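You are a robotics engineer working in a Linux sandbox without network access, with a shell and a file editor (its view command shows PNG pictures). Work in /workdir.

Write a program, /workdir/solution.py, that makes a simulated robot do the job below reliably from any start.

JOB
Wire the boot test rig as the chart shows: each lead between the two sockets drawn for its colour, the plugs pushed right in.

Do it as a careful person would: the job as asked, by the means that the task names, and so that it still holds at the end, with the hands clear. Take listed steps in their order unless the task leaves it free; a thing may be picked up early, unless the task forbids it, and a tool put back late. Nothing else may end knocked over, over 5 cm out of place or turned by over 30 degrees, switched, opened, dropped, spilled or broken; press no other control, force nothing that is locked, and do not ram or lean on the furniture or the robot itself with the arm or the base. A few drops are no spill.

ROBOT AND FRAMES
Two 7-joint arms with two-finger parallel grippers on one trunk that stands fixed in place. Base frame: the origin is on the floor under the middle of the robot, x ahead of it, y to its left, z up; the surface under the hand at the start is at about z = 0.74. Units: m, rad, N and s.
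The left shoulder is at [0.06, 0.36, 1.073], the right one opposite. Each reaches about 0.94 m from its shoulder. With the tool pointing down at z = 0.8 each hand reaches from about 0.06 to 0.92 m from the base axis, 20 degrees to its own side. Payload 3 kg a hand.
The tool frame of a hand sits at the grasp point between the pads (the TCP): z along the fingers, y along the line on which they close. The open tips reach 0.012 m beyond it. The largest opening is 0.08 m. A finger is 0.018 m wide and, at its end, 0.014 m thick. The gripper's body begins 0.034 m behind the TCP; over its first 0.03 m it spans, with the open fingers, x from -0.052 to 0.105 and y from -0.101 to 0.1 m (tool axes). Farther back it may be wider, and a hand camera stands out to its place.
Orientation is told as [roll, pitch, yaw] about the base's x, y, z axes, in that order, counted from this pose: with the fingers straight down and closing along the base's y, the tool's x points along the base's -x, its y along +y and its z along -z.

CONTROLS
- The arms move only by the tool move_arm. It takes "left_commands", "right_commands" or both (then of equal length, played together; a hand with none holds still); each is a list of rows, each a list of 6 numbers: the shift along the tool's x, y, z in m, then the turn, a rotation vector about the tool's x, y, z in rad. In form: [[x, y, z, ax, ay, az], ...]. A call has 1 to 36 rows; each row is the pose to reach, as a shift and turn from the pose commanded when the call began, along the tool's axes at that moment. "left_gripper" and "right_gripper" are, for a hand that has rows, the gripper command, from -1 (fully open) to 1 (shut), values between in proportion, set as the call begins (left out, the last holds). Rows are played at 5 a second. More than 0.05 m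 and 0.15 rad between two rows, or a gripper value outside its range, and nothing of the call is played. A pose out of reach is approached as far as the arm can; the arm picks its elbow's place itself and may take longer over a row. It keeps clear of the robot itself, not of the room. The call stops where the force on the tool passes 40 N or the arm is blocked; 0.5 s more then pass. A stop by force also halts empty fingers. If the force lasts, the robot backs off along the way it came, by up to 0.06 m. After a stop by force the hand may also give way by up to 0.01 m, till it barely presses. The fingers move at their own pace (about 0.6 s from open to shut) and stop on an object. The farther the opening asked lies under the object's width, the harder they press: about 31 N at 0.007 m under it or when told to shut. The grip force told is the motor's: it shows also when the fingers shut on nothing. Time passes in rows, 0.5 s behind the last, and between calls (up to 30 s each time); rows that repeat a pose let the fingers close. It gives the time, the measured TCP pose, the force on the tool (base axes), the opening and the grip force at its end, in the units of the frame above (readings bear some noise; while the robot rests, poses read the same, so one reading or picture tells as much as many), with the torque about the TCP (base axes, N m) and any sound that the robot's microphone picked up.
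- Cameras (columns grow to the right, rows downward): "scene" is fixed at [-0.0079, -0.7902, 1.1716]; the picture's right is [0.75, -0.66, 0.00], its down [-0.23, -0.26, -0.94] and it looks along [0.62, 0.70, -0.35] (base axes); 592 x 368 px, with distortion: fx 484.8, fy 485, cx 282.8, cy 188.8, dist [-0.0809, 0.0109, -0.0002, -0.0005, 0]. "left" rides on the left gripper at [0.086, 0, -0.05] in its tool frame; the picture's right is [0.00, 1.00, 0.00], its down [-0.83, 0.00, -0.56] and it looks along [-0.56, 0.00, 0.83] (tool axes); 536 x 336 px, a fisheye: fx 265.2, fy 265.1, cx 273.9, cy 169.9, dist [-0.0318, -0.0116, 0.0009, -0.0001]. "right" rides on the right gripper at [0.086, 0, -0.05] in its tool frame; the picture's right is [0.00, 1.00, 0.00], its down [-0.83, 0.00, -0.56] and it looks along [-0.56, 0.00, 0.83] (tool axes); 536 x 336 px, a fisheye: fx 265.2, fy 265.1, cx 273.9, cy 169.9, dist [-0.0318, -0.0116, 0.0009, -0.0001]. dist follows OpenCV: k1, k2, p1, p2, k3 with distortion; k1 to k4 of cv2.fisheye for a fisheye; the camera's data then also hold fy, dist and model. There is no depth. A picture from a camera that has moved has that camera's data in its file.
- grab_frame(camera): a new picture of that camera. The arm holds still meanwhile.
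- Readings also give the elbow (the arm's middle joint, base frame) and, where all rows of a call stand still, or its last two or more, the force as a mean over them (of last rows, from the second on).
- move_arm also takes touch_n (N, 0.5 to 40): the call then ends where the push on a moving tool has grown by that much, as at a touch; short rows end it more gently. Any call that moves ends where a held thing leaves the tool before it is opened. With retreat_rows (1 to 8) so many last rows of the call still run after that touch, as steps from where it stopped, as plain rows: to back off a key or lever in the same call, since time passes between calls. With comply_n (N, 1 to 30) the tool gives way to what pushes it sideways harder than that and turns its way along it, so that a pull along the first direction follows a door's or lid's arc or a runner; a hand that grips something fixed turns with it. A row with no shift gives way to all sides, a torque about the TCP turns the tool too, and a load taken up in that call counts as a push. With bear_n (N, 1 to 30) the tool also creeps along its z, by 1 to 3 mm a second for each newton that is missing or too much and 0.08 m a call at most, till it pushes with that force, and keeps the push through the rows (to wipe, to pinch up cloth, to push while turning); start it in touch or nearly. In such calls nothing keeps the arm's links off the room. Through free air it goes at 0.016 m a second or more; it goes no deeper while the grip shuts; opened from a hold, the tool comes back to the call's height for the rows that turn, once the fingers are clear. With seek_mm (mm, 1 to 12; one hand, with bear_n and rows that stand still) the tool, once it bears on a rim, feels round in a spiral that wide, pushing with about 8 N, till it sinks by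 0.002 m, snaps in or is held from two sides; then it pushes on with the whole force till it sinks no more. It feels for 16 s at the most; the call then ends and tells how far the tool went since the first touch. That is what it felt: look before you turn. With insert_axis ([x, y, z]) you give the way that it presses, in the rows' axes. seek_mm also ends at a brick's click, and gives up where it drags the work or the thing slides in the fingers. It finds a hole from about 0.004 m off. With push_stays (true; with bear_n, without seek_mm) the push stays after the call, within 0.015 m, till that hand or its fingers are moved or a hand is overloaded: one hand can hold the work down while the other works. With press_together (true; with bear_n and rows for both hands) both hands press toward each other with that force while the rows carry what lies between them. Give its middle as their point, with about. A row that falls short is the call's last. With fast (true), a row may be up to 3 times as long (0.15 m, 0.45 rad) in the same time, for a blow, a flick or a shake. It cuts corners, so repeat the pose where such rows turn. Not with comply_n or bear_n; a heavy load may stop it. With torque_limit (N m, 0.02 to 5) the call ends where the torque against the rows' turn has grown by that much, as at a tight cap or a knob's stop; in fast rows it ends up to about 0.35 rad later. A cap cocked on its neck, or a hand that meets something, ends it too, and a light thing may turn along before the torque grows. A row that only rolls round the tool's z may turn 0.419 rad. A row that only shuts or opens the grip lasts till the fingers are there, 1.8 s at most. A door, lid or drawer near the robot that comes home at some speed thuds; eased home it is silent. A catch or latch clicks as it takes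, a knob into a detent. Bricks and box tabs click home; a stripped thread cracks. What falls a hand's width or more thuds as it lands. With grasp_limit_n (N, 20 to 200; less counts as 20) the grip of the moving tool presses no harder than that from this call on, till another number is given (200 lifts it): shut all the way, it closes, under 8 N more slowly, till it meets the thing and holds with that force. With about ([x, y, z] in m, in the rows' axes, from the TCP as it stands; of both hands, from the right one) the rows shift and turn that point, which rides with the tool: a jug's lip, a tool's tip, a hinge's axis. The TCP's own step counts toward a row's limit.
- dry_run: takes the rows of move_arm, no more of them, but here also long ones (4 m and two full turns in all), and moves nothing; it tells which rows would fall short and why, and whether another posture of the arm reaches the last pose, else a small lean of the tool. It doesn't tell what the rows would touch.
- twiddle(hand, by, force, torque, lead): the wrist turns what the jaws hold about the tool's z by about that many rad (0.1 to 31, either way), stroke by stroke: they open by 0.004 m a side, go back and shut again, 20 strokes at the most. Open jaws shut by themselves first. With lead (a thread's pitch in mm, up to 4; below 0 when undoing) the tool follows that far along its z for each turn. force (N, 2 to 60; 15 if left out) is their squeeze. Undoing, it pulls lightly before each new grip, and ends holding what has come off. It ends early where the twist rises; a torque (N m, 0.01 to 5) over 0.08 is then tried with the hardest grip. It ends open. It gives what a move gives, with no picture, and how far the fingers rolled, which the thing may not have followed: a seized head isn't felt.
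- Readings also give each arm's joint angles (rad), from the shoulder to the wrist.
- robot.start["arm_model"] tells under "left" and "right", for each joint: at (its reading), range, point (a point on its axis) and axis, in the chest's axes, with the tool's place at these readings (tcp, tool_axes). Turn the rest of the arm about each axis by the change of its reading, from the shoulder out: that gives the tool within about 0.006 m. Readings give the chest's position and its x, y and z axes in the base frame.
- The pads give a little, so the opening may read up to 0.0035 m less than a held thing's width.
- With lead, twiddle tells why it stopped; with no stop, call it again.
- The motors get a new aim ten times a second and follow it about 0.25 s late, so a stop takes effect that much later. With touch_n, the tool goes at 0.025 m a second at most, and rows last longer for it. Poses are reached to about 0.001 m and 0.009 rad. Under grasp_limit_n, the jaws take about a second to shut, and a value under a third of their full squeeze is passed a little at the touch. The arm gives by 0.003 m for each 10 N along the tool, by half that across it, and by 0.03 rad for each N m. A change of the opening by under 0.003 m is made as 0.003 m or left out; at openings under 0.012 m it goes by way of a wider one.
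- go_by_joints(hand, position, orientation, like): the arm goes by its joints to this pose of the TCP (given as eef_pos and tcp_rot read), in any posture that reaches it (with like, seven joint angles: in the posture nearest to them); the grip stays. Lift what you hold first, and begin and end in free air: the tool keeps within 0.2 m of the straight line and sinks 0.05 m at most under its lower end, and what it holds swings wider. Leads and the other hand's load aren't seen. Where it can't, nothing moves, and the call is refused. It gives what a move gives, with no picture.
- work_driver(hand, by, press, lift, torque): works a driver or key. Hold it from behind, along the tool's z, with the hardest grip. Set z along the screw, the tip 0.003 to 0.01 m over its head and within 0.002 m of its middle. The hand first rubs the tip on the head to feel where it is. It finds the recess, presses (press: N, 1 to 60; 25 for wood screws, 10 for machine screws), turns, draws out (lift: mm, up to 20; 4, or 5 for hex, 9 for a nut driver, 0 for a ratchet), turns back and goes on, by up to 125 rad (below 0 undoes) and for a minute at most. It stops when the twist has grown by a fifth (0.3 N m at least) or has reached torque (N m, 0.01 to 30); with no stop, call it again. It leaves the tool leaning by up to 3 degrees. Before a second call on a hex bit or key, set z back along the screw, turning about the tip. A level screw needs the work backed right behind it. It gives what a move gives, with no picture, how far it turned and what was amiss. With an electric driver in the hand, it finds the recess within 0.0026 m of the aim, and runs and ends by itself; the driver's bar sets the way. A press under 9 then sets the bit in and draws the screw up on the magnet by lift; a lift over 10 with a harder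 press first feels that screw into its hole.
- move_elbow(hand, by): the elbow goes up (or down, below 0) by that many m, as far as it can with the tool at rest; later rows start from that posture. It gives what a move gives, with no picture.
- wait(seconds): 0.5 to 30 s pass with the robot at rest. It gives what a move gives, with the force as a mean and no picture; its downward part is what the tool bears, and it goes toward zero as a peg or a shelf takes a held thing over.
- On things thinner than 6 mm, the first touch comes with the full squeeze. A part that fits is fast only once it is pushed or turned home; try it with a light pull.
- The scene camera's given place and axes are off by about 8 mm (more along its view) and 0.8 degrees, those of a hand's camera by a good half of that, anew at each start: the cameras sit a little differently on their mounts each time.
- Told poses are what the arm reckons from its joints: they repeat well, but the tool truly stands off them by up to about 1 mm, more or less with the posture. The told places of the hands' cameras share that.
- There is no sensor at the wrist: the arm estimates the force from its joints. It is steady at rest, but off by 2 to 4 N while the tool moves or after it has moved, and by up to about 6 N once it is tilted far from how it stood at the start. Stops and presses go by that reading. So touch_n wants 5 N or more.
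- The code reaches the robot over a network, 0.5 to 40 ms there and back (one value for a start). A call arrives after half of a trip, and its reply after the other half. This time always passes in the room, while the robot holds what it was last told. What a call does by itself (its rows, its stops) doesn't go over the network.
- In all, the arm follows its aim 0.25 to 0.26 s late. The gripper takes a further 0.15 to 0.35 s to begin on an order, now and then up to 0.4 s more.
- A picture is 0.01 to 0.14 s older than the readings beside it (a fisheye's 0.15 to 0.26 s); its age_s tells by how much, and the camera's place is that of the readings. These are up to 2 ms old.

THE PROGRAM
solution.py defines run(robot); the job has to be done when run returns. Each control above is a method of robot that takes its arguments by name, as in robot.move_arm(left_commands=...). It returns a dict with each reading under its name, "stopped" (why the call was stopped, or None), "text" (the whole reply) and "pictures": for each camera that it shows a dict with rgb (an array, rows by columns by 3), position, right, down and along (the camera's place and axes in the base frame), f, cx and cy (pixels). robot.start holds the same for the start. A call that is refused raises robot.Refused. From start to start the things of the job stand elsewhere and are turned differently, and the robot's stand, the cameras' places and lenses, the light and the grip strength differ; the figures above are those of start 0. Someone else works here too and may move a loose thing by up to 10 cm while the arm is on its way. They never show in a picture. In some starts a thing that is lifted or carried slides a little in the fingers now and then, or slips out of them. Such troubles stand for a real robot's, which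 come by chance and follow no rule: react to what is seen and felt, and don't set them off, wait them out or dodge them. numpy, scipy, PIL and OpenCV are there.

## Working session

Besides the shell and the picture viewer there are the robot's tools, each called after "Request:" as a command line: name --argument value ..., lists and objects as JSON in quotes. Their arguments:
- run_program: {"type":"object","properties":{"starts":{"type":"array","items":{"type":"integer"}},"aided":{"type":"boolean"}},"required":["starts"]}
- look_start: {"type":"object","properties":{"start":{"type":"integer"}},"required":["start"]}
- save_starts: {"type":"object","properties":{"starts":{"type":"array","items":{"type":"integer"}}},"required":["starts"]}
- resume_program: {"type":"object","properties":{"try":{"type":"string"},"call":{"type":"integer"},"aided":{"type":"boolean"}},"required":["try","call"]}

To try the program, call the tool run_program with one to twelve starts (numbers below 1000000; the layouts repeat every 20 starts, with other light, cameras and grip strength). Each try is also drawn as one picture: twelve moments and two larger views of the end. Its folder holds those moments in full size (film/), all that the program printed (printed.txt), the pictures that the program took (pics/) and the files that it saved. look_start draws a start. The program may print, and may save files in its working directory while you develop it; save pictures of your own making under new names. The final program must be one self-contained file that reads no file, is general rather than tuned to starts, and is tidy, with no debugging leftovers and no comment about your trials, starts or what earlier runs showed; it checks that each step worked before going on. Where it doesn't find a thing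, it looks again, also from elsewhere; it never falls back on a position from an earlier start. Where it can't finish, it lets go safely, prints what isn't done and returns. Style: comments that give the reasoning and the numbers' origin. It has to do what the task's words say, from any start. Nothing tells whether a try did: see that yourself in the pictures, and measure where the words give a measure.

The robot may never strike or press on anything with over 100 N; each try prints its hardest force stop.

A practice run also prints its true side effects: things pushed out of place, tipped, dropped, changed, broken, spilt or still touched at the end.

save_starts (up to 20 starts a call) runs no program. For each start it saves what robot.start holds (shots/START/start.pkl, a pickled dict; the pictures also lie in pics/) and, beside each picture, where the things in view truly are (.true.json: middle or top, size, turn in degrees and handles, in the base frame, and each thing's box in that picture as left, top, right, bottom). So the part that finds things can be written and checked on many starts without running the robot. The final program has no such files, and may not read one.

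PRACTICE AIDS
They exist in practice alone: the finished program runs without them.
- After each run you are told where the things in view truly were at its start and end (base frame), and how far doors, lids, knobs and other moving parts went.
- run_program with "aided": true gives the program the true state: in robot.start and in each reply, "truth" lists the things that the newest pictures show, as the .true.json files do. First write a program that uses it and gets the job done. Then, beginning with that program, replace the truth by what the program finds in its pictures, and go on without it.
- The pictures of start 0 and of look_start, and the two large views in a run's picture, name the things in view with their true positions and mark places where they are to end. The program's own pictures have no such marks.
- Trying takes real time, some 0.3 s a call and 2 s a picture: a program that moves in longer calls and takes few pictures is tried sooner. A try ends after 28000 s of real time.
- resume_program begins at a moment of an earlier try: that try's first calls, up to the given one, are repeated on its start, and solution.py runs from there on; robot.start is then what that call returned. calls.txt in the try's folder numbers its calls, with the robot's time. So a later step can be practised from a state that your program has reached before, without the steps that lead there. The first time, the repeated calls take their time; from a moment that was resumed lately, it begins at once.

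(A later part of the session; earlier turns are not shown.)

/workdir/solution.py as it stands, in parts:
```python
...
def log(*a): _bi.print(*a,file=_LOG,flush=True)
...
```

```bash
cd /workdir; sed -n 1,125p runs/006_start12/log.txt | cut -c1-210; tail -1 runs/006_start12/log.txt
```

```text
CALIBRATE left
  #1 3.9 r n13  p[0.3811, -0.5987, 1.03] r[-0.0, 0.0, -0.0] F[-0.7, 0.9, 0.5] w0.08  
  #2 6.2 l n9  p[0.4748, -0.0301, 1.0188] r[0.0, -0.21, 0.0] F[-0.1, -0.4, 1.3] w0.08  
  #3 PIC s000_left_calibrate
  search  supply -> True 0.00 err -3.9 -2.8 0.0d
  search  ammeter -> True 0.00 err -3.8 -1.8 2.0d
  search  dock -> True 0.00 err -8.9 3.5 0.0d
  #4 9.9 l n8  p[0.6069, 0.0498, 0.9583] r[-0.0, 0.34, -0.0] F[1.0, -0.5, 0.2] w0.08  
  #5 PIC s001_left_calibrate
  #6 12.8 l n11  p[0.6538, 0.0072, 0.8962] r[0.0, -0.14, 0.8] F[-1.1, 1.0, 1.0] w0.08  
  #7 PIC s002_left_calibrate
  #8 15.4 l n10  p[0.6352, 0.0493, 0.8964] r[0.0, -0.14, 0.0] F[0.4, -0.6, 0.1] w0.08  
  #9 PIC s003_left_calibrate
  #10 17.9 l n10  p[0.6532, 0.0914, 0.8963] r[-0.0, -0.14, -0.8] F[-0.9, 0.1, -0.4] w0.08  
  #11 PIC s004_left_calibrate
  calibrate (    ) [-0.002, -0.005, 0.003, -0.002, 0.003, 0.003] -> 0.1425 
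CALIBRATE right
  #12 24.1 l n20  p[0.3798, 0.5986, 1.0291] r[-0.0, 0.0, 0.0] F[-1.1, 1.0, 2.1] w0.08  
  #13 28.9 r n18  p[0.4733, -0.0311, 1.0202] r[0.0, -0.21, 0.0] F[0.2, 0.6, 0.7] w0.08  
  #14 PIC s005_right_calibrate
  search  supply -> True 0.00 err 16.4 5.8 4.0d
  search  ammeter -> True 0.00 err 15.8 2.8 -6.0d
  search  dock -> True 0.00 err 16.8 -1.5 0.0d
  #15 32.5 r n8  p[0.587, -0.1166, 0.9568] r[0.0, 0.35, 0.02] F[1.2, 2.0, 2.4] w0.08  
  #16 PIC s006_right_calibrate
  #17 35.3 r n11  p[0.6332, -0.0732, 0.8965] r[0.0, -0.14, -0.78] F[-0.9, 0.7, 0.7] w0.08  
  #18 PIC s007_right_calibrate
  #19 37.9 r n10  p[0.6154, -0.1157, 0.896] r[-0.0, -0.14, 0.02] F[0.3, 1.2, 2.7] w0.08  
  #20 PIC s008_right_calibrate
  #21 40.4 r n10  p[0.6352, -0.1566, 0.8959] r[0.0, -0.14, 0.82] F[0.0, 0.3, 1.7] w0.08  
  #22 PIC s009_right_calibrate
  calibrate (    ) [0.002, 0.004, -0.001, -0.016, 0.002, 0.006] -> 0.1801 
  #23 45.6 r n18  p[0.3798, -0.6004, 1.03] r[-0.0, 0.0, 0.0] F[-1.0, 0.9, 2.1] w0.08  
ADVANCE black
OVERVIEW
  #24 50.2 l n20  p[0.5418, -0.0279, 1.0258] r[0.0, 0.17, -0.0] F[-0.1, -0.3, 2.5] w0.08  
  #25 PIC s010_left_overview
  follow  supply -> True 0.89 err 1.9 1.0 -0.3d
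  follow  ammeter -> True 0.87 err 0.9 0.4 -0.1d
  follow  dock -> True 0.82 err -0.6 0.2 0.2d
  find_plugs black 2 -> ( (<black [0.72, 0.054] -170 s0.97 n12 err 75.7 -100.7 z5.9 74d t90> <black [0.58, 0.122] -64 s0.96 n40 err 0.1 0.8 z5.9 0d t90>)) 
  grip_room <black [0.72, 0.054] -170 s0.97 n12 err 75.7 -100.7 z5.9 74d t90> -> 0.0800 
  grip_room <black [0.58, 0.122] -64 s0.96 n40 err 0.1 0.8 z5.9 0d t90> -> 0.0173 
  choose  (<black [0.72, 0.054] -170 s0.97 n12 err 75.7 -100.7 z5.9 74d t90> <black [0.58, 0.122] -64 s0.96 n40 err 0.1 0.8 z5.9 0d t90>) ((supply -) (dock -)) -> (<black [0.58, 0.122] -64 s0.96 n40 err 0.1 0.8
CLOSE_VIEW [0.58, 0.122, 0.74]
  #26 54.5 l n9  p[0.6196, 0.123, 0.8914] r[0.0, 0.38, 0.02] F[0.9, 0.0, 0.7] w0.08  
  #27 PIC s011_left_close_view
  grip_room <black [0.581, 0.122] -65 s0.91 n40 err -0.6 -0.2 z5.9 -1d t90> -> 0.0173 
  hand_for black [0.578, 0.127, 0.756, -1.127, 0.436] [0.689, -0.19, 0.784, -0.004, 0.436] -> left 
PLUG_IN  <black [0.581, 0.122] -65 s0.91 n40 err -0.6 -0.2 z5.9 -1d t90> (dock -)
TOUCH_DOWN [0.578, 0.127, 0.756, -1.127, 0.436] 0.0210
  #29 58.1 l n14 {'left_gripper': 0.48} p[0.5792, 0.1266, 0.8757] r[-0.01, -0.44, -1.12] F[0.7, 0.8, 1.8] w0.0206  
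  #30 64.1 l n24 {'touch_n': 10.0} p[0.5774, 0.1286, 0.7597] r[0.0, -0.44, -1.13] F[0.6, -0.2, 2.3] w0.0206  
  #31 64.8 l n1 {'touch_n': 10.0} p[0.5775, 0.1285, 0.7557] r[0.0, -0.44, -1.13] F[1.6, 0.4, 2.5] w0.0206  
  #32 66.6 l n4 {'left_gripper': 1.0} p[0.5775, 0.1286, 0.7556] r[0.0, -0.44, -1.13] F[1.6, 0.6, 2.1] w0.0107  
  #33 68.7 l n8  p[0.577, 0.1282, 0.8744] r[0.0, -0.44, -1.13] F[-1.0, -0.4, 1.2] w0.0107  
INSERT (dock -) black
  #34 72.4 l n16  p[0.5988, -0.1902, 0.8747] r[0.0, -0.44, -0.0] F[-0.6, 1.8, 0.3] w0.0107  
  #35 PIC s012_left_insert
  follow  dock -> True 0.76 err 0.1 0.0 -0.3d
  #36 73.8 l n2  p[0.628, -0.1902, 0.8741] r[0.0, -0.44, 0.0] F[0.1, -0.9, 0.9] w0.0107  
  #37 79.2 l n24 {'touch_n': 10.0} p[0.6652, -0.1905, 0.7852] r[-0.01, -0.44, 0.01] F[-0.3, -0.1, 0.2] w0.0107  
  #38 79.9 l n1 {'touch_n': 10.0} p[0.665, -0.1906, 0.785] r[-0.0, -0.44, 0.01] F[-0.5, 0.2, 0.1] w0.0107  
  #39 83.4 l n23 {'touch_n': 6.0} p[0.6776, -0.1901, 0.7833] r[-0.0, -0.44, 0.01] F[0.2, 0.7, -0.1] w0.0107  STOP stopped in row 15 (left hand): the force on the tool changed by as much as was asked; the comman
PRESS 0.0049 0.0500
  #40 84.9 l n5 {'touch_n': np.float64(26.2)} p[0.6806, -0.1902, 0.7832] r[0.01, -0.44, 0.0] F[-4.5, 2.3, 1.1] w0.0107  
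  #41 86.4 l n5 {'touch_n': np.float64(21.51)} p[0.6837, -0.1904, 0.7833] r[0.01, -0.44, 0.01] F[-12.0, 4.4, 2.1] w0.0107  
  #42 87.9 l n5 {'touch_n': np.float64(14.02)} p[0.6858, -0.1916, 0.7836] r[0.02, -0.44, 0.02] F[-16.4, 3.1, 1.2] w0.0107  
  #43 89.2 l n5 {'touch_n': np.float64(9.62)} p[0.6868, -0.1919, 0.7841] r[0.02, -0.44, 0.01] F[3.9, -5.8, -3.8] w0.0107 HEARD snap STOP stopped in row 3 (left hand): the force on the tool changed by as much as
  #44 91.7 l n4 {'left_gripper': 0.4} p[0.6867, -0.1919, 0.784] r[0.02, -0.44, 0.01] F[-1.0, -0.4, -0.4] w0.0235  
  #45 93.2 l n5  p[0.6874, -0.1889, 0.8242] r[-0.02, -0.43, 0.01] F[-2.1, -0.1, -0.5] w0.0235  
  #46 94.2 l n2  p[0.6866, -0.1887, 0.8749] r[-0.0, -0.44, 0.01] F[-0.8, -0.1, 1.3] w0.0235  
  #47 95.7 l n8  p[0.677, -0.1881, 0.882] r[-0.0, -0.13, 0.01] F[-0.6, -0.4, 0.1] w0.0235  
  #48 PIC s013_left_gap
  follow  dock -> True 0.93 err 0.8 -1.4 0.3d
  gap (dock -) black -> 0.0010 true [1.5, -0.6, 0.0]
ADVANCE black
OVERVIEW
  #49 98.8 l n10  p[0.5429, -0.0308, 1.0265] r[0.0, 0.18, 0.02] F[0.4, 0.4, -0.1] w0.0235  
  #50 PIC s014_left_overview
  follow  supply -> True 0.86 err 2.5 0.3 -0.2d
  follow  ammeter -> True 0.87 err 1.9 -1.2 0.5d
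  follow  dock -> True 0.76 err 1.3 -2.2 0.6d
  find_plugs black 1 -> ( (<black [0.641, 0.138] 30 s0.98 n40 err -0.5 -0.5 z5.9 0d t90>)) 
  grip_room <black [0.641, 0.138] 30 s0.98 n40 err -0.5 -0.5 z5.9 0d t90> -> 0.0395 
  choose  (<black [0.641, 0.138] 30 s0.98 n40 err -0.5 -0.5 z5.9 0d t90>) ((supply -)) -> (<black [0.641, 0.138] 30 s0.98 n40 err -0.5 -0.5 z5.9 0d t90> (supply -)) 
CLOSE_VIEW [0.641, 0.138, 0.74]
  #51 103.0 l n10  p[0.6826, 0.1387, 0.8922] r[-0.0, 0.38, 0.02] F[-0.5, -0.4, 1.5] w0.0235  
  #52 PIC s015_left_close_view
  grip_room <black [0.64, 0.136] 30 s1.02 n31 err 1.1 0.7 z5.9 -0d t90> -> 0.0396 
RAKE  <black [0.64, 0.136] 30 s1.02 n31 err 1.1 0.7 z5.9 -0d t90>
  rake -> False 
TOW   <black [0.64, 0.136] 30 s1.02 n31 err 1.1 0.7 z5.9 -0d t90> (supply -)
  hand_for black [0.606, 0.116, 0.756, 0.536, 0.436] [0.536, 0.15, 0.756, 0.073, 0.436] -> left 
TOUCH_DOWN [0.606, 0.116, 0.756, 0.536, 0.436] 0.0130
  #54 106.1 l n11 {'left_gripper': 0.68} p[0.6068, 0.1162, 0.8756] r[0.0, -0.44, 0.53] F[-0.5, -0.3, -0.5] w0.0125  
  #55 111.4 l n24 {'touch_n': 10.0} p[0.6053, 0.1153, 0.7596] r[0.0, -0.44, 0.53] F[-0.1, -0.6, 1.2] w0.0125  
  #56 112.1 l n1 {'touch_n': 10.0} p[0.6056, 0.1152, 0.7556] r[0.0, -0.44, 0.53] F[0.1, -0.9, 1.6] w0.0125  
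  #57 113.8 l n4 {'left_gripper': 1.0} p[0.6054, 0.1152, 0.7551] r[0.0, -0.44, 0.53] F[0.0, -0.8, 2.0] w0.0026  
  #58 119.1 l n24 {'touch_n': 10.0} p[0.6042, 0.1158, 0.8752] r[-0.01, -0.44, 0.54] F[0.1, 0.2, -0.9] w0.0026  
LAY_DOWN [0.536, 0.15, 0.756, 0.073, 0.436] 0.0130
  #59 120.9 l n6  p[0.5364, 0.1503, 0.8756] r[0.0, -0.44, 0.08] F[0.4, -0.6, 0.1] w0.0026  
  #60 126.2 l n24 {'touch_n': 10.0} p[0.536, 0.1503, 0.756] r[-0.0, -0.44, 0.08] F[0.9, 0.5, 2.1] w0.0026  
  #61 127.7 l n4 {'left_gripper': 0.68} p[0.536, 0.1503, 0.756] r[-0.0, -0.44, 0.08] F[0.5, 0.6, 1.8] w0.0128  
  #62 129.2 l n5  p[0.5363, 0.1506, 0.7956] r[0.0, -0.44, 0.08] F[-0.8, -0.4, 1.0] w0.0128  
  #63 130.2 l n2  p[0.5364, 0.1496, 0.8754] r[0.01, -0.43, 0.07] F[0.1, -1.5, 0.5] w0.0128  
  tow -> True 
ADVANCE black
OVERVIEW
  #64 132.5 l n9  p[0.5422, -0.0298, 1.027] r[-0.0, 0.17, 0.01] F[0.9, 0.0, -0.3] w0.0128  
  #65 PIC s016_left_overview
  follow  supply -> True 0.86 err 1.7 0.4 -0.3d
  follow  ammeter -> True 0.87 err 0.7 -0.9 0.3d
  follow  dock -> True 0.75 err -0.4 -1.2 0.6d
  find_plugs black 1 -> ( (<black [0.579, 0.163] 25 s1.04 n40 err -0.3 0.9 z5.9 -0d t89>)) 
  grip_room <black [0.579, 0.163] 25 s1.04 n40 err -0.3 0.9 z5.9 -0d t89> -> 0.0395 
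  choose  (<black [0.579, 0.163] 25 s1.04 n40 err -0.3 0.9 z5.9 -0d t89>) ((supply -)) -> (<black [0.579, 0.163] 25 s1.04 n40 err -0.3 0.9 z5.9 -0d t89> (supply -)) 
CLOSE_VIEW [0.579, 0.163, 0.74]
  #66 136.8 l n10  p[0.6201, 0.1645, 0.8917] r[-0.0, 0.38, 0.02] F[0.1, 1.2, 0.5] w0.0128  
  #67 PIC s017_left_close_view
  grip_room <black [0.579, 0.162] 25 s1.05 n40 err 0.8 1.2 z5.9 0d t89> -> 0.0396 
  hand_for black [0.573, 0.159, 0.756, 0.443, 0.436] [0.678, 0.16, 0.784, 0.076, 0.436] -> left 
PLUG_IN  <black [0.579, 0.162] 25 s1.05 n40 err 0.8 1.2 z5.9 0d t89> (supply -)
TOUCH_DOWN [0.573, 0.159, 0.756, 0.443, 0.436] 0.0210
  #69 139.6 l n10 {'left_gripper': 0.48} p[0.5732, 0.1594, 0.8746] r[0.0, -0.44, 0.45] F[1.0, -0.3, 0.5] w0.0206  
END sim 2401.7 calls 1400 cpu 281
```

```bash
cd /workdir && cat > dev/brief.sh <<'E'
#!/bin/bash
# brief.sh dir [from to]
grep -E "^(PRINT|PLUG_IN|RAKE|TOW|PUSH_HOME|END|REFUSED|Trace|  gap|  dry)|HEARD|False|STOP.*(passed|blocked|left the|seek|sank|felt)|  #[0-9]+ PIC.*close" $1/log.txt | sed -E 's/p\[.*F\[/F[/; s/stopped in row//; s/the force on the tool changed by as much as was asked/touch/' | cut -c1-170 | sed -n "${2:-1},${3:-200}p"
E
chmod +x dev/brief.sh; dev/brief.sh runs/006_start12 1 130; ls -la --time-style=full-iso runs/006_start12/s000* runs/006_start12/solution.py solution.py | cut -c30-
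```

```text
  #27 PIC s011_left_close_view
PLUG_IN  <black [0.581, 0.122] -65 s0.91 n40 err -0.6 -0.2 z5.9 -1d t90> (dock -)
  #43 89.2 l n5 {'touch_n': np.float64(9.62)} F[3.9, -5.8, -3.8] w0.0107 HEARD snap STOP  3 (left hand): touch; the commanded pose now lies on the row's line, as far alon
  gap (dock -) black -> 0.0010 true [1.5, -0.6, 0.0]
  #52 PIC s015_left_close_view
RAKE  <black [0.64, 0.136] 30 s1.02 n31 err 1.1 0.7 z5.9 -0d t90>
  rake -> False 
TOW   <black [0.64, 0.136] 30 s1.02 n31 err 1.1 0.7 z5.9 -0d t90> (supply -)
  #67 PIC s017_left_close_view
PLUG_IN  <black [0.579, 0.162] 25 s1.05 n40 err 0.8 1.2 z5.9 0d t89> (supply -)
  #79 164.4 l n10 {'bear_n': 10, 'seek_mm': 5} F[-2.3, -0.3, 1.4] w0.0107  STOP  10 (left hand): it sank and bears again, or is held from two sides
  #82 169.0 l n5 {'touch_n': 5.0} F[-21.1, 1.9, 4.4] w0.011 HEARD snap 
  gap (supply -) black -> -0.0005 true [-0.6, 0.6, 0.0]
  #92 PIC s021_right_close_view
RAKE  <red [0.585, -0.055] 117 s1.07 n40 err 1.3 1.2 z5.9 -0d t90>
  #103 PIC s023_right_close_view
TOW   <red [0.527, -0.077] 115 s1.10 n39 err -0.6 1.1 z5.9 -1d t90> (supply +)
  #120 PIC s025_right_close_view
PLUG_IN  <red [0.61, 0.052] -5 s1.06 n24 err 0.7 -1.0 z5.9 0d t88> (supply +)
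  #133 276.6 r n10 {'bear_n': 10, 'seek_mm': 5} F[-2.0, -1.3, 0.5] w0.011  STOP  10 (right hand): it sank and bears again, or is held from two sides
  gap (supply +) red -> 0.0030 true [3.7, -0.5, 0.0]
PUSH_HOME (supply +) red 0.0030
  gap (supply +) red -> 0.0035 true [2.7, 0.6, 0.0]
PUSH_HOME (supply +) red 0.0035
  gap (supply +) red -> 0.0040 true [3.7, 0.5, 1.0]
PRINT Trying again: the red plug stands out by 4 mm
  gap (supply +) red -> 0.0040 true [3.7, 0.5, 1.0]
PUSH_HOME (supply +) red 0.0040
  gap (supply +) red -> 0.0040 true [3.7, -0.5, 1.0]
PUSH_HOME (supply +) red 0.0040
  gap (supply +) red -> 0.0040 true [4.7, -0.6, 1.0]
PRINT Trying again: the red plug stands out by 4 mm
  gap (supply +) red -> 0.0045 true [4.7, -0.6, 1.0]
PUSH_HOME (supply +) red 0.0045
  gap (supply +) red -> 0.0040 true [4.6, -1.6, 0.0]
PUSH_HOME (supply +) red 0.0040
  gap (supply +) red -> 0.0045 true [4.7, -0.6, 1.0]
PRINT Trying again: the red plug stands out by 5 mm
  gap (supply +) red -> 0.0045 true [4.7, -0.6, 1.0]
PUSH_HOME (supply +) red 0.0045
  gap (supply +) red -> 0.0045 true [4.6, -1.6, 1.0]
PUSH_HOME (supply +) red 0.0045
  gap (supply +) red -> 0.0045 true [4.6, -1.6, 0.0]
PRINT Trying again: the red plug stands out by 5 mm
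  gap (supply +) red -> 0.0045 true [4.6, -1.6, 0.0]
PUSH_HOME (supply +) red 0.0045
  gap (supply +) red -> 0.0050 true [4.6, -1.6, 1.0]
PUSH_HOME (supply +) red 0.0050
  gap (supply +) red -> 0.0050 true [4.6, -1.6, 1.0]
PRINT Trying again: the red plug stands out by 5 mm
  gap (supply +) red -> 0.0050 true [4.6, -1.6, 1.0]
PUSH_HOME (supply +) red 0.0050
  gap (supply +) red -> 0.0050 true [4.7, -0.6, 1.0]
PUSH_HOME (supply +) red 0.0050
  gap (supply +) red -> 0.0050 true [5.7, -0.6, 1.0]
PRINT Trying again: the red plug stands out by 5 mm
  #289 PIC s046_left_close_view
PLUG_IN  <yellow [0.518, -0.0] -89 s1.09 n40 err 0.2 -0.5 z5.9 -1d t90> (ammeter COM)
  #304 568.3 l n5 {'touch_n': np.float64(14.98)} F[-13.8, 2.4, 3.4] w0.0104 HEARD snap 
  gap (ammeter COM) yellow -> -0.0005 true [-1.5, 0.6, 0.0]
  #313 PIC s050_left_close_view
PLUG_IN  <yellow [0.498, -0.022] -59 s1.09 n40 err -0.2 0.0 z5.9 -0d t90> (dock +)
  gap (dock +) yellow -> 0.0040 true [3.5, -0.0, 1.0]
PUSH_HOME (dock +) yellow 0.0040
  gap (dock +) yellow -> 0.0045 true [3.5, 1.0, 1.0]
PUSH_HOME (dock +) yellow 0.0045
  gap (dock +) yellow -> 0.0040 true [3.5, 1.0, 1.0]
PRINT Trying again: the yellow plug stands out by 4 mm
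  gap (dock +) yellow -> 0.0040 true [3.5, 1.0, 1.0]
PUSH_HOME (dock +) yellow 0.0040
  gap (dock +) yellow -> 0.0040 true [3.5, -0.0, 1.0]
PUSH_HOME (dock +) yellow 0.0040
  gap (dock +) yellow -> 0.0040 true [3.5, 1.0, 1.0]
PRINT Trying again: the yellow plug stands out by 4 mm
  gap (dock +) yellow -> 0.0035 true [3.5, 1.0, 1.0]
PUSH_HOME (dock +) yellow 0.0035
  gap (dock +) yellow -> 0.0045 true [3.5, 1.0, 1.0]
PUSH_HOME (dock +) yellow 0.0045
  gap (dock +) yellow -> 0.0040 true [3.5, -0.0, 1.0]
PRINT Trying again: the yellow plug stands out by 4 mm
  gap (dock +) yellow -> 0.0045 true [3.5, -0.0, 1.0]
PUSH_HOME (dock +) yellow 0.0045
  gap (dock +) yellow -> 0.0040 true [3.5, 1.0, 1.0]
PUSH_HOME (dock +) yellow 0.0040
  gap (dock +) yellow -> 0.0040 true [3.5, 1.0, 1.0]
PRINT Trying again: the yellow plug stands out by 4 mm
  gap (dock +) yellow -> 0.0040 true [3.5, 1.0, 1.0]
PUSH_HOME (dock +) yellow 0.0040
  gap (dock +) yellow -> 0.0035 true [2.5, 1.0, 1.0]
PUSH_HOME (dock +) yellow 0.0035
  gap (dock +) yellow -> 0.0040 true [2.5, 1.0, 1.0]
PRINT Trying again: the yellow plug stands out by 4 mm
  gap (dock +) yellow -> 0.0040 true [2.5, 1.0, 1.0]
PUSH_HOME (dock +) yellow 0.0040
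  gap (dock +) yellow -> 0.0045 true [3.5, 1.0, 1.0]
PUSH_HOME (dock +) yellow 0.0045
  gap (dock +) yellow -> 0.0040 true [3.5, 1.0, 1.0]
PRINT Trying again: the yellow plug stands out by 4 mm
  gap (dock +) yellow -> 0.0040 true [3.5, 1.0, 1.0]
PUSH_HOME (dock +) yellow 0.0040
  gap (dock +) yellow -> 0.0040 true [3.5, 1.0, 1.0]
PUSH_HOME (dock +) yellow 0.0040
  gap (dock +) yellow -> 0.0040 true [3.5, 1.0, 1.0]
PRINT Trying again: the yellow plug stands out by 4 mm
  follow  supply -> False 0.11 err 1.8 0.7 0.1d
  follow  supply -> False 0.12 err 1.8 0.7 0.1d
  follow  ammeter -> False 0.36 err 0.3 0.4 -0.3d
  follow  ammeter -> False 0.36 err 0.3 0.4 -0.3d
  follow  dock -> False 0.18 err -0.4 0.8 -0.1d
  follow  dock -> False 0.22 err -0.4 0.8 -0.1d
  #508 PIC s074_right_close_view
  dry right hand would fall short: row 7, 8 (row 7: the arm would meet the other arm; short by 0.062 m and 0.297 rad; no clear posture r
  dry left hand would fall short: row 2, 3, 4, 5, 6, 7, 8 (row 2: the arm would meet the other arm; short by 0.091 m and 0.576 rad; no c
TOW   <white [0.492, -0.153] 61 s1.13 n40 err -2.1 0.1 z3.9 -1d t90> (dock USB)
  dry right hand would fall short: row 2, 3, 4, 5, 6, 7, 8 (row 2: the arm would meet the other arm; short by 0.031 m and 0.192 rad; ano
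  dry left hand would fall short: row 2, 3, 4, 5, 6, 7, 8 (row 2: the arm would meet the other arm; short by 0.089 m and 0.541 rad; no c
  dry right hand would fall short: row 3, 4, 5, 6, 7, 8, 9, 10, 11 (row 3: the arm would meet the other arm; short by 0.024 m and 0.559 
  dry left hand would fall short: row 2, 3, 4, 5, 6, 7, 8, 9 (row 2: the arm would meet the other arm; short by 0.047 m and 0.559 rad; a
  #530 PIC s076_right_close_view
  dry right hand would fall short: row 5, 6 (row 5: the arm would meet the other arm; short by 0.059 m and 0.087 rad; no clear posture r
  dry left hand would fall short: row 2, 3, 4, 5, 6 (row 2: the arm would meet the other arm; short by 0.121 m and 0.541 rad; no clear p
TOW   <white [0.596, -0.236] 6 s1.09 n10 err -0.4 -1.1 z3.9 -1d t90> (dock USB)
  dry right hand would fall short: row 2, 3, 4, 5 (row 2: the arm would meet the other arm; short by 0.019 m and 0.401 rad; another post
  dry left hand would fall short: row 2, 3, 4, 5, 6 (row 2: the arm would meet the other arm; short by 0.116 m and 0.14 rad; no clear po
  #550 PIC s078_right_close_view
  dry right hand would fall short: row 5, 6 (row 5: the arm would meet the other arm; short by 0.03 m and 0.017 rad; no clear posture re
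  dry left hand would fall short: row 2, 3, 4, 5, 6 (row 2: the arm would meet the other arm; short by 0.171 m and 0.541 rad; no clear p
TOW   <white [0.592, -0.295] 1 s1.12 n13 err -1.4 -0.6 z3.9 -2d t90> (dock USB)
  dry right hand would fall short: row 5, 6 (row 5: the arm would meet the other arm; short by 0.02 m and 0.017 rad; another posture of 
  dry left hand would fall short: row 2, 3, 4, 5, 6 (row 2: the arm would meet the other arm; short by 0.168 m and 0.087 rad; no clear p
49 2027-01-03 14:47:22.793152949 +0000 runs/006_start12/s000_left_calibrate.pkl
16 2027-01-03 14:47:18.060727415 +0000 runs/006_start12/solution.py
16 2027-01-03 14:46:52.415192393 +0000 solution.py
```

```bash
cd /workdir && f(){ awk -v a=$1 -v b=$2 '/^  #[0-9]+ /{n=substr($1,2)+0} n>=a&&n<=b' runs/006_start12/log.txt | sed -E "s/stopped in row//; s/the force on the tool changed by as much as was asked/touch/; s/np.float64//; s/the commanded pose now lies.*/CP/" | cut -c1-190; }; f 76 85; echo; f 131 160; echo; f 500 506; grep -m1 -o "the commanded pose now lies.*" runs/006_start12/log.txt; grep -c "HEARD" runs/006_start12/log.txt
```

```text
  #76 157.5 l n24 {'touch_n': 10.0} p[0.6556, 0.1579, 0.7831] r[-0.0, -0.44, 0.08] F[-0.9, 0.5, 1.8] w0.0107  
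  #77 158.2 l n1 {'touch_n': 10.0} p[0.6556, 0.1579, 0.7832] r[-0.0, -0.44, 0.08] F[-0.9, 0.7, 1.6] w0.0107  
  #78 161.7 l n24 {'touch_n': 6.0} p[0.6672, 0.1591, 0.7836] r[-0.0, -0.44, 0.08] F[-2.6, -1.2, 0.0] w0.0107  STOP  15 (left hand): touch; CP
  #79 164.4 l n10 {'bear_n': 10, 'seek_mm': 5} p[0.6737, 0.1596, 0.7834] r[-0.0, -0.43, 0.08] F[-2.3, -0.3, 1.4] w0.0107  STOP  10 (left hand): it sank and bears again, or is held from two s
PRESS 0.0826 0.0500
  #80 165.9 l n5 {'touch_n': (23.68)} p[0.6746, 0.1596, 0.7835] r[0.0, -0.43, 0.08] F[-15.4, 0.5, 4.0] w0.0107  
  #81 167.5 l n5 {'touch_n': (10.69)} p[0.6758, 0.1597, 0.7826] r[0.0, -0.42, 0.08] F[-24.3, 0.5, 5.8] w0.0107  
  #82 169.0 l n5 {'touch_n': 5.0} p[0.6815, 0.1604, 0.7828] r[0.0, -0.42, 0.08] F[-21.1, 1.9, 4.4] w0.011 HEARD snap 
  #83 171.1 l n4 {'left_gripper': 0.4} p[0.6815, 0.1604, 0.7828] r[0.0, -0.42, 0.08] F[-0.6, 0.6, 1.3] w0.0238  
  #84 172.6 l n5  p[0.6872, 0.1613, 0.8228] r[-0.0, -0.43, 0.08] F[-3.0, 0.8, 0.3] w0.0238  
  #85 173.6 l n2  p[0.6882, 0.1613, 0.8748] r[-0.0, -0.43, 0.08] F[-2.1, 0.3, 0.6] w0.0238  

  #131 269.9 r n1 {'touch_n': 10.0} p[0.6616, 0.0829, 0.7835] r[0.0, -0.44, 0.06] F[-2.3, 0.4, 1.1] w0.011  
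  #132 273.3 r n24 {'touch_n': 6.0} p[0.6729, 0.0835, 0.7833] r[0.0, -0.44, 0.05] F[-2.5, -1.9, -0.2] w0.011  STOP  14 (right hand): touch; CP
  #133 276.6 r n10 {'bear_n': 10, 'seek_mm': 5} p[0.6802, 0.0842, 0.7838] r[-0.0, -0.42, 0.05] F[-2.0, -1.3, 0.5] w0.011  STOP  10 (right hand): it sank and bears again, or is held from two 
PRESS 0.0578 0.0500
  #134 278.1 r n5 {'touch_n': (23.93)} p[0.6806, 0.0843, 0.7839] r[-0.01, -0.42, 0.05] F[-15.4, -5.0, 3.3] w0.011  
  #135 279.9 r n5 {'touch_n': (10.34)} p[0.6822, 0.0847, 0.7836] r[-0.01, -0.42, 0.04] F[-2.4, -1.0, 0.0] w0.011  STOP  5 (right hand): touch; CP
  #136 281.6 r n4 {'right_gripper': 0.4} p[0.6813, 0.0847, 0.7836] r[-0.01, -0.42, 0.05] F[-4.4, 0.6, 0.6] w0.0238  
  #137 283.1 r n5  p[0.6824, 0.0835, 0.8234] r[0.0, -0.42, 0.05] F[-0.3, 1.7, 0.1] w0.0238  
  #138 284.1 r n2  p[0.6835, 0.0835, 0.8749] r[0.0, -0.42, 0.05] F[-0.6, 2.3, 0.4] w0.0238  
  #139 286.2 r n8  p[0.6667, 0.0837, 0.8873] r[-0.0, 0.09, 0.06] F[0.9, 0.2, 1.5] w0.0238  
  #140 PIC s027_right_gap
  follow  supply -> True 0.70 err 0.5 0.2 0.2d
  gap (supply +) red -> 0.0030 true [3.7, -0.5, 0.0]
PUSH_HOME (supply +) red 0.0030
TOUCH_DOWN [0.658, 0.083, 0.781, 0.067, 0.436] 0.0240
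  #142 288.6 r n7 {'right_gripper': 0.4} p[0.6591, 0.0828, 0.8759] r[0.0, -0.44, 0.07] F[-0.5, -0.4, 1.7] w0.0238  
  #143 292.9 r n19 {'touch_n': 10.0} p[0.6581, 0.0832, 0.7805] r[0.0, -0.44, 0.06] F[-2.5, 0.5, 1.6] w0.0238  
  #144 294.7 r n4 {'right_gripper': 1.0} p[0.6581, 0.0832, 0.7805] r[0.0, -0.44, 0.06] F[-2.4, 0.7, 1.4] w0.0055  
PRESS 0.0666 0.0430
  #145 296.2 r n5 {'touch_n': (23.65)} p[0.6579, 0.0836, 0.7797] r[-0.0, -0.43, 0.06] F[-13.3, -3.2, 2.6] w0.0055  
  #146 297.7 r n5 {'touch_n': (12.52)} p[0.6597, 0.084, 0.7796] r[-0.0, -0.43, 0.07] F[-21.3, -6.6, 2.7] w0.0055  
  #147 298.8 r n5 {'touch_n': 5.0} p[0.6596, 0.084, 0.7798] r[-0.01, -0.43, 0.06] F[-2.7, -0.3, 1.5] w0.0055  STOP  3 (right hand): touch; CP
  #148 300.4 r n4 {'right_gripper': 0.4} p[0.6606, 0.0835, 0.7801] r[0.0, -0.43, 0.06] F[-2.4, 0.8, 1.1] w0.0244  
  #149 301.9 r n5  p[0.6601, 0.0829, 0.8205] r[0.0, -0.43, 0.06] F[0.6, 1.5, 1.3] w0.0244  
  #150 302.8 r n2  p[0.6591, 0.0834, 0.8747] r[-0.01, -0.43, 0.06] F[-0.6, -1.1, 0.8] w0.0244  
  #151 304.9 r n8  p[0.6689, 0.084, 0.8862] r[0.0, 0.09, 0.07] F[0.0, 0.3, 1.5] w0.0244  
  #152 PIC s028_right_gap
  follow  supply -> True 0.70 err 0.4 0.8 -0.0d
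  gap (supply +) red -> 0.0035 true [2.7, 0.6, 0.0]
PUSH_HOME (supply +) red 0.0035
TOUCH_DOWN [0.659, 0.083, 0.781, 0.071, 0.436] 0.0240
  #154 307.4 r n7 {'right_gripper': 0.4} p[0.6597, 0.0835, 0.8761] r[-0.0, -0.44, 0.07] F[0.7, 0.2, 1.4] w0.0244  
  #155 311.7 r n19 {'touch_n': 10.0} p[0.6577, 0.0832, 0.781] r[-0.0, -0.44, 0.08] F[-1.4, -0.6, 1.3] w0.0244  
  #156 313.5 r n4 {'right_gripper': 1.0} p[0.6591, 0.0829, 0.7809] r[-0.0, -0.44, 0.08] F[-1.3, -1.9, 1.0] w0.0052  
PRESS 0.0706 0.0435
  #157 315.0 r n5 {'touch_n': (24.57)} p[0.659, 0.0833, 0.7806] r[-0.0, -0.44, 0.08] F[-13.2, -5.7, 3.1] w0.0055  
  #158 316.6 r n5 {'touch_n': (12.43)} p[0.6589, 0.0832, 0.7807] r[-0.01, -0.43, 0.08] F[-3.0, -2.2, 0.6] w0.0052  STOP  5 (right hand): touch; CP
  #159 318.1 r n4 {'right_gripper': 0.4} p[0.6595, 0.0829, 0.7806] r[0.0, -0.43, 0.08] F[-2.1, -1.0, -0.2] w0.0244  
  #160 319.6 r n5  p[0.6591, 0.0831, 0.8202] r[0.0, -0.43, 0.08] F[-1.2, -0.6, 1.4] w0.0244  

  #500 895.8 l n8  p[0.6689, -0.1481, 0.8863] r[0.0, 0.09, 0.0] F[-0.3, 0.7, 0.9] w0.0238  
  #501 PIC s072_left_gap
  follow  dock -> True 0.86 err -0.4 0.8 -0.1d
  gap (dock +) yellow -> 0.0040 true [3.5, 1.0, 1.0]
PRINT Trying again: the yellow plug stands out by 4 mm
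  #502 897.0 l n24  p[0.6685, -0.1476, 0.8976] r[0.0, 0.09, 0.0] F[-1.2, -0.2, 1.3] w0.0238  
ADVANCE white
OVERVIEW
  #503 899.7 r n18  p[0.4819, -0.253, 1.0258] r[-0.0, 0.1, 0.01] F[1.0, 1.1, -0.1] w0.0235  
  #504 900.6 r n2  p[0.482, -0.2532, 1.0258] r[0.0, 0.1, 0.01] F[0.9, 1.3, -0.1] w0.0235  
  #505 PIC s073_right_overview
  follow  supply -> False 0.11 err 1.8 0.7 0.1d
  follow  supply -> False 0.12 err 1.8 0.7 0.1d
  follow  ammeter -> False 0.36 err 0.3 0.4 -0.3d
  follow  ammeter -> False 0.36 err 0.3 0.4 -0.3d
  follow  dock -> False 0.18 err -0.4 0.8 -0.1d
  follow  dock -> False 0.22 err -0.4 0.8 -0.1d
  find_plugs white 2 -> ( (<white [0.449, -0.131] 64 s1.14 n40 err -1.6 -0.5 z3.9 -0d t89> <white [0.491, -0.154] 61 s1.12 n40 err -0.8 0.0 z3.9 -1d t90>)) 
  grip_room <white [0.449, -0.131] 64 s1.14 n40 err -1.6 -0.5 z3.9 -0d t89> -> 0.0000 
  grip_room <white [0.491, -0.154] 61 s1.12 n40 err -0.8 0.0 z3.9 -1d t90> -> 0.0131 
  choose  (<white [0.449, -0.131] 64 s1.14 n40 err -1.6 -0.5 z3.9 -0d t89> <white [0.491, -0.154] 61 s1.12 n40 err -0.8 0.0 z3.9 -1d t90>) ((supply USB) (dock USB)) -> (<white [0.491, -0.154
CLOSE_VIEW [0.491, -0.154, 0.74]
  #506 910.8 r n8  p[0.4822, -0.2524, 1.025] r[0.0, 0.1, 0.01] F[1.0, 2.0, 0.0] w0.0235  
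the commanded pose now lies on the row's line, as far along as the tool got
3
```

```bash
cd /workdir && ls -l --time-style=full-iso runs/006_start12/*.pkl | awk 'NR%15==1{print $7,$9}' | cut -c1-8,19-; ls runs/006_start12/*.pkl | wc -l; du -sh runs/006_start12; df -h . | tail -1; awk '/^  #[0-9]+ /{n=substr($1,2)+0} n>550' runs/006_start12/log.txt | grep -E "PLUG_IN|gap |PRINT|HEARD|TOW" | cut -c1-150 | uniq -c | head -50
```

```text
14:47:22 runs/006_start12/s000_left_calibrate.pkl
14:49:00 runs/006_start12/s015_left_close_view.pkl
14:54:11 runs/006_start12/s030_right_gap.pkl
14:58:12 runs/006_start12/s045_left_overview.pkl
15:02:59 runs/006_start12/s060_left_gap.pkl
15:06:43 runs/006_start12/s075_right_overview.pkl
15:10:40 runs/006_start12/s090_right_gap.pkl
15:12:21 runs/006_start12/s105_left_gap.pkl
15:16:01 runs/006_start12/s120_right_close_view.pkl
15:21:11 runs/006_start12/s135_right_gap.pkl
15:24:58 runs/006_start12/s150_right_gap.pkl
15:29:12 runs/006_start12/s165_right_gap.pkl
15:33:19 runs/006_start12/s180_left_gap.pkl
15:37:21 runs/006_start12/s195_right_close_view.pkl
15:39:49 runs/006_start12/s210_right_gap.pkl
214
207M	runs/006_start12
/dev/vda        252G  1.8G   80G   3% /
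      1 TOW   <white [0.594, -0.234] 11 s1.09 n10 err -0.2 -1.4 z3.9 -0d t90> (dock USB)
      1 PRINT Trying again: the right hand stopped: stopped in row 4 (left hand): the arm was blocked (arm near the other arm); the commanded pose is now the 
      1 TOW   <white [0.594, -0.234] 10 s1.08 n10 err -0.0 -1.4 z3.9 -1d t90> (dock USB)
      1 PRINT Trying again: the white plug can't be got at
      1 TOW   <white [0.593, -0.234] 10 s1.09 n10 err 0.4 -1.4 z3.9 -1d t90> (dock USB)
      1 TOW   <white [0.564, -0.186] 15 s1.09 n10 err 0.3 -0.5 z3.9 -1d t90> (dock USB)
      1 TOW   <white [0.603, -0.234] 3 s1.08 n10 err -0.2 -1.3 z3.9 -0d t90> (dock USB)
      1   gap (dock -) black -> 0.0045 true [0.5, 1.0, 0.0]
      1 PRINT Trying again: no hand reaches the black plug
      2 PRINT Trying again: the supply is not in sight
      1   gap (ammeter COM) yellow -> 0.0100 true [-1.5, 0.6, 0.0]
      1 PRINT Trying again: no hand reaches the yellow plug
      1   gap (dock +) yellow -> 0.0045 true [3.5, 1.0, 1.0]
      1 PRINT Trying again: no hand reaches the yellow plug
      1   gap (supply -) black -> -0.0005 true [-0.6, 0.6, 0.0]
      1   gap (dock -) black -> 0.0010 true [0.5, 1.0, 0.0]
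      8 PRINT Trying again: the supply is not in sight
      1   gap (ammeter COM) yellow -> -0.0005 true [-1.5, 0.6, 0.0]
      1   gap (dock +) yellow -> 0.0040 true [3.5, 1.0, 1.0]
      1 PRINT Trying again: no hand reaches the yellow plug
      1   gap (dock +) yellow -> 0.0040 true [3.5, 1.0, 1.0]
      1 PRINT Trying again: no hand reaches the yellow plug
      1   gap (dock +) yellow -> 0.0040 true [3.5, 1.0, 1.0]
      1 PRINT Trying again: no hand reaches the yellow plug
      1   gap (dock +) yellow -> 0.0035 true [3.5, 1.0, 1.0]
      1 PRINT Trying again: no hand reaches the yellow plug
      1   gap (dock +) yellow -> 0.0040 true [3.5, 1.0, 1.0]
      1 PRINT Trying again: no hand reaches the yellow plug
      1   gap (dock +) yellow -> 0.0040 true [3.5, 1.0, 1.0]
      1 PRINT Trying again: no hand reaches the yellow plug
      1   gap (dock +) yellow -> 0.0040 true [3.5, 1.0, 1.0]
      1 PRINT Trying again: no hand reaches the yellow plug
      1 PLUG_IN  <white [0.572, -0.284] 2 s1.12 n24 err 0.2 -1.8 z4.9 -1d t87> (dock USB)
      1 PRINT Trying again: the white plug did not find its socket
      1 PLUG_IN  <white [0.589, -0.222] 13 s1.13 n27 err -0.4 -2.6 z3.9 -1d t90> (dock USB)
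      1   gap (dock USB) white -> 0.0000 true [2.5, -2.7, 0.0]
      1 TOW   <white [0.435, -0.112] 53 s1.13 n40 err -1.3 -1.4 z3.9 -0d t90> (supply USB)
      1 PLUG_IN  <white [0.435, -0.112] 53 s1.13 n40 err -1.3 -1.4 z3.9 -0d t90> (supply USB)
      1 PRINT Trying again: the white plug did not find its socket
      1 PLUG_IN  <white [0.577, 0.195] 35 s1.13 n40 err -0.1 -1.8 z3.9 -0d t89> (supply USB)
      1   gap (supply USB) white -> None true [5.7, 1.7, -2.0]
      1 PRINT Trying again: the white plug is not in its socket
      1 TOW   <white [0.683, 0.211] 6 s0.94 n40 err -1.4 -10.0 z35.9 -3d t85> (supply USB)
      1 PRINT Trying again: the white plug can't be got at
      1 TOW   <white [0.682, 0.212] 10 s0.92 n40 err -1.3 -11.0 z35.9 1d t85> (supply USB)
      1 PRINT Trying again: the white plug can't be got at
      1 TOW   <white [0.683, 0.212] 10 s0.95 n40 err -2.1 -11.2 z35.9 1d t85> (supply USB)
      1 PRINT Trying again: the white plug can't be got at
      1 TOW   <white [0.683, 0.212] 11 s0.95 n40 err -2.6 -11.2 z35.9 2d t85> (supply USB)
      1 PRINT Trying again: the white plug can't be got at
```

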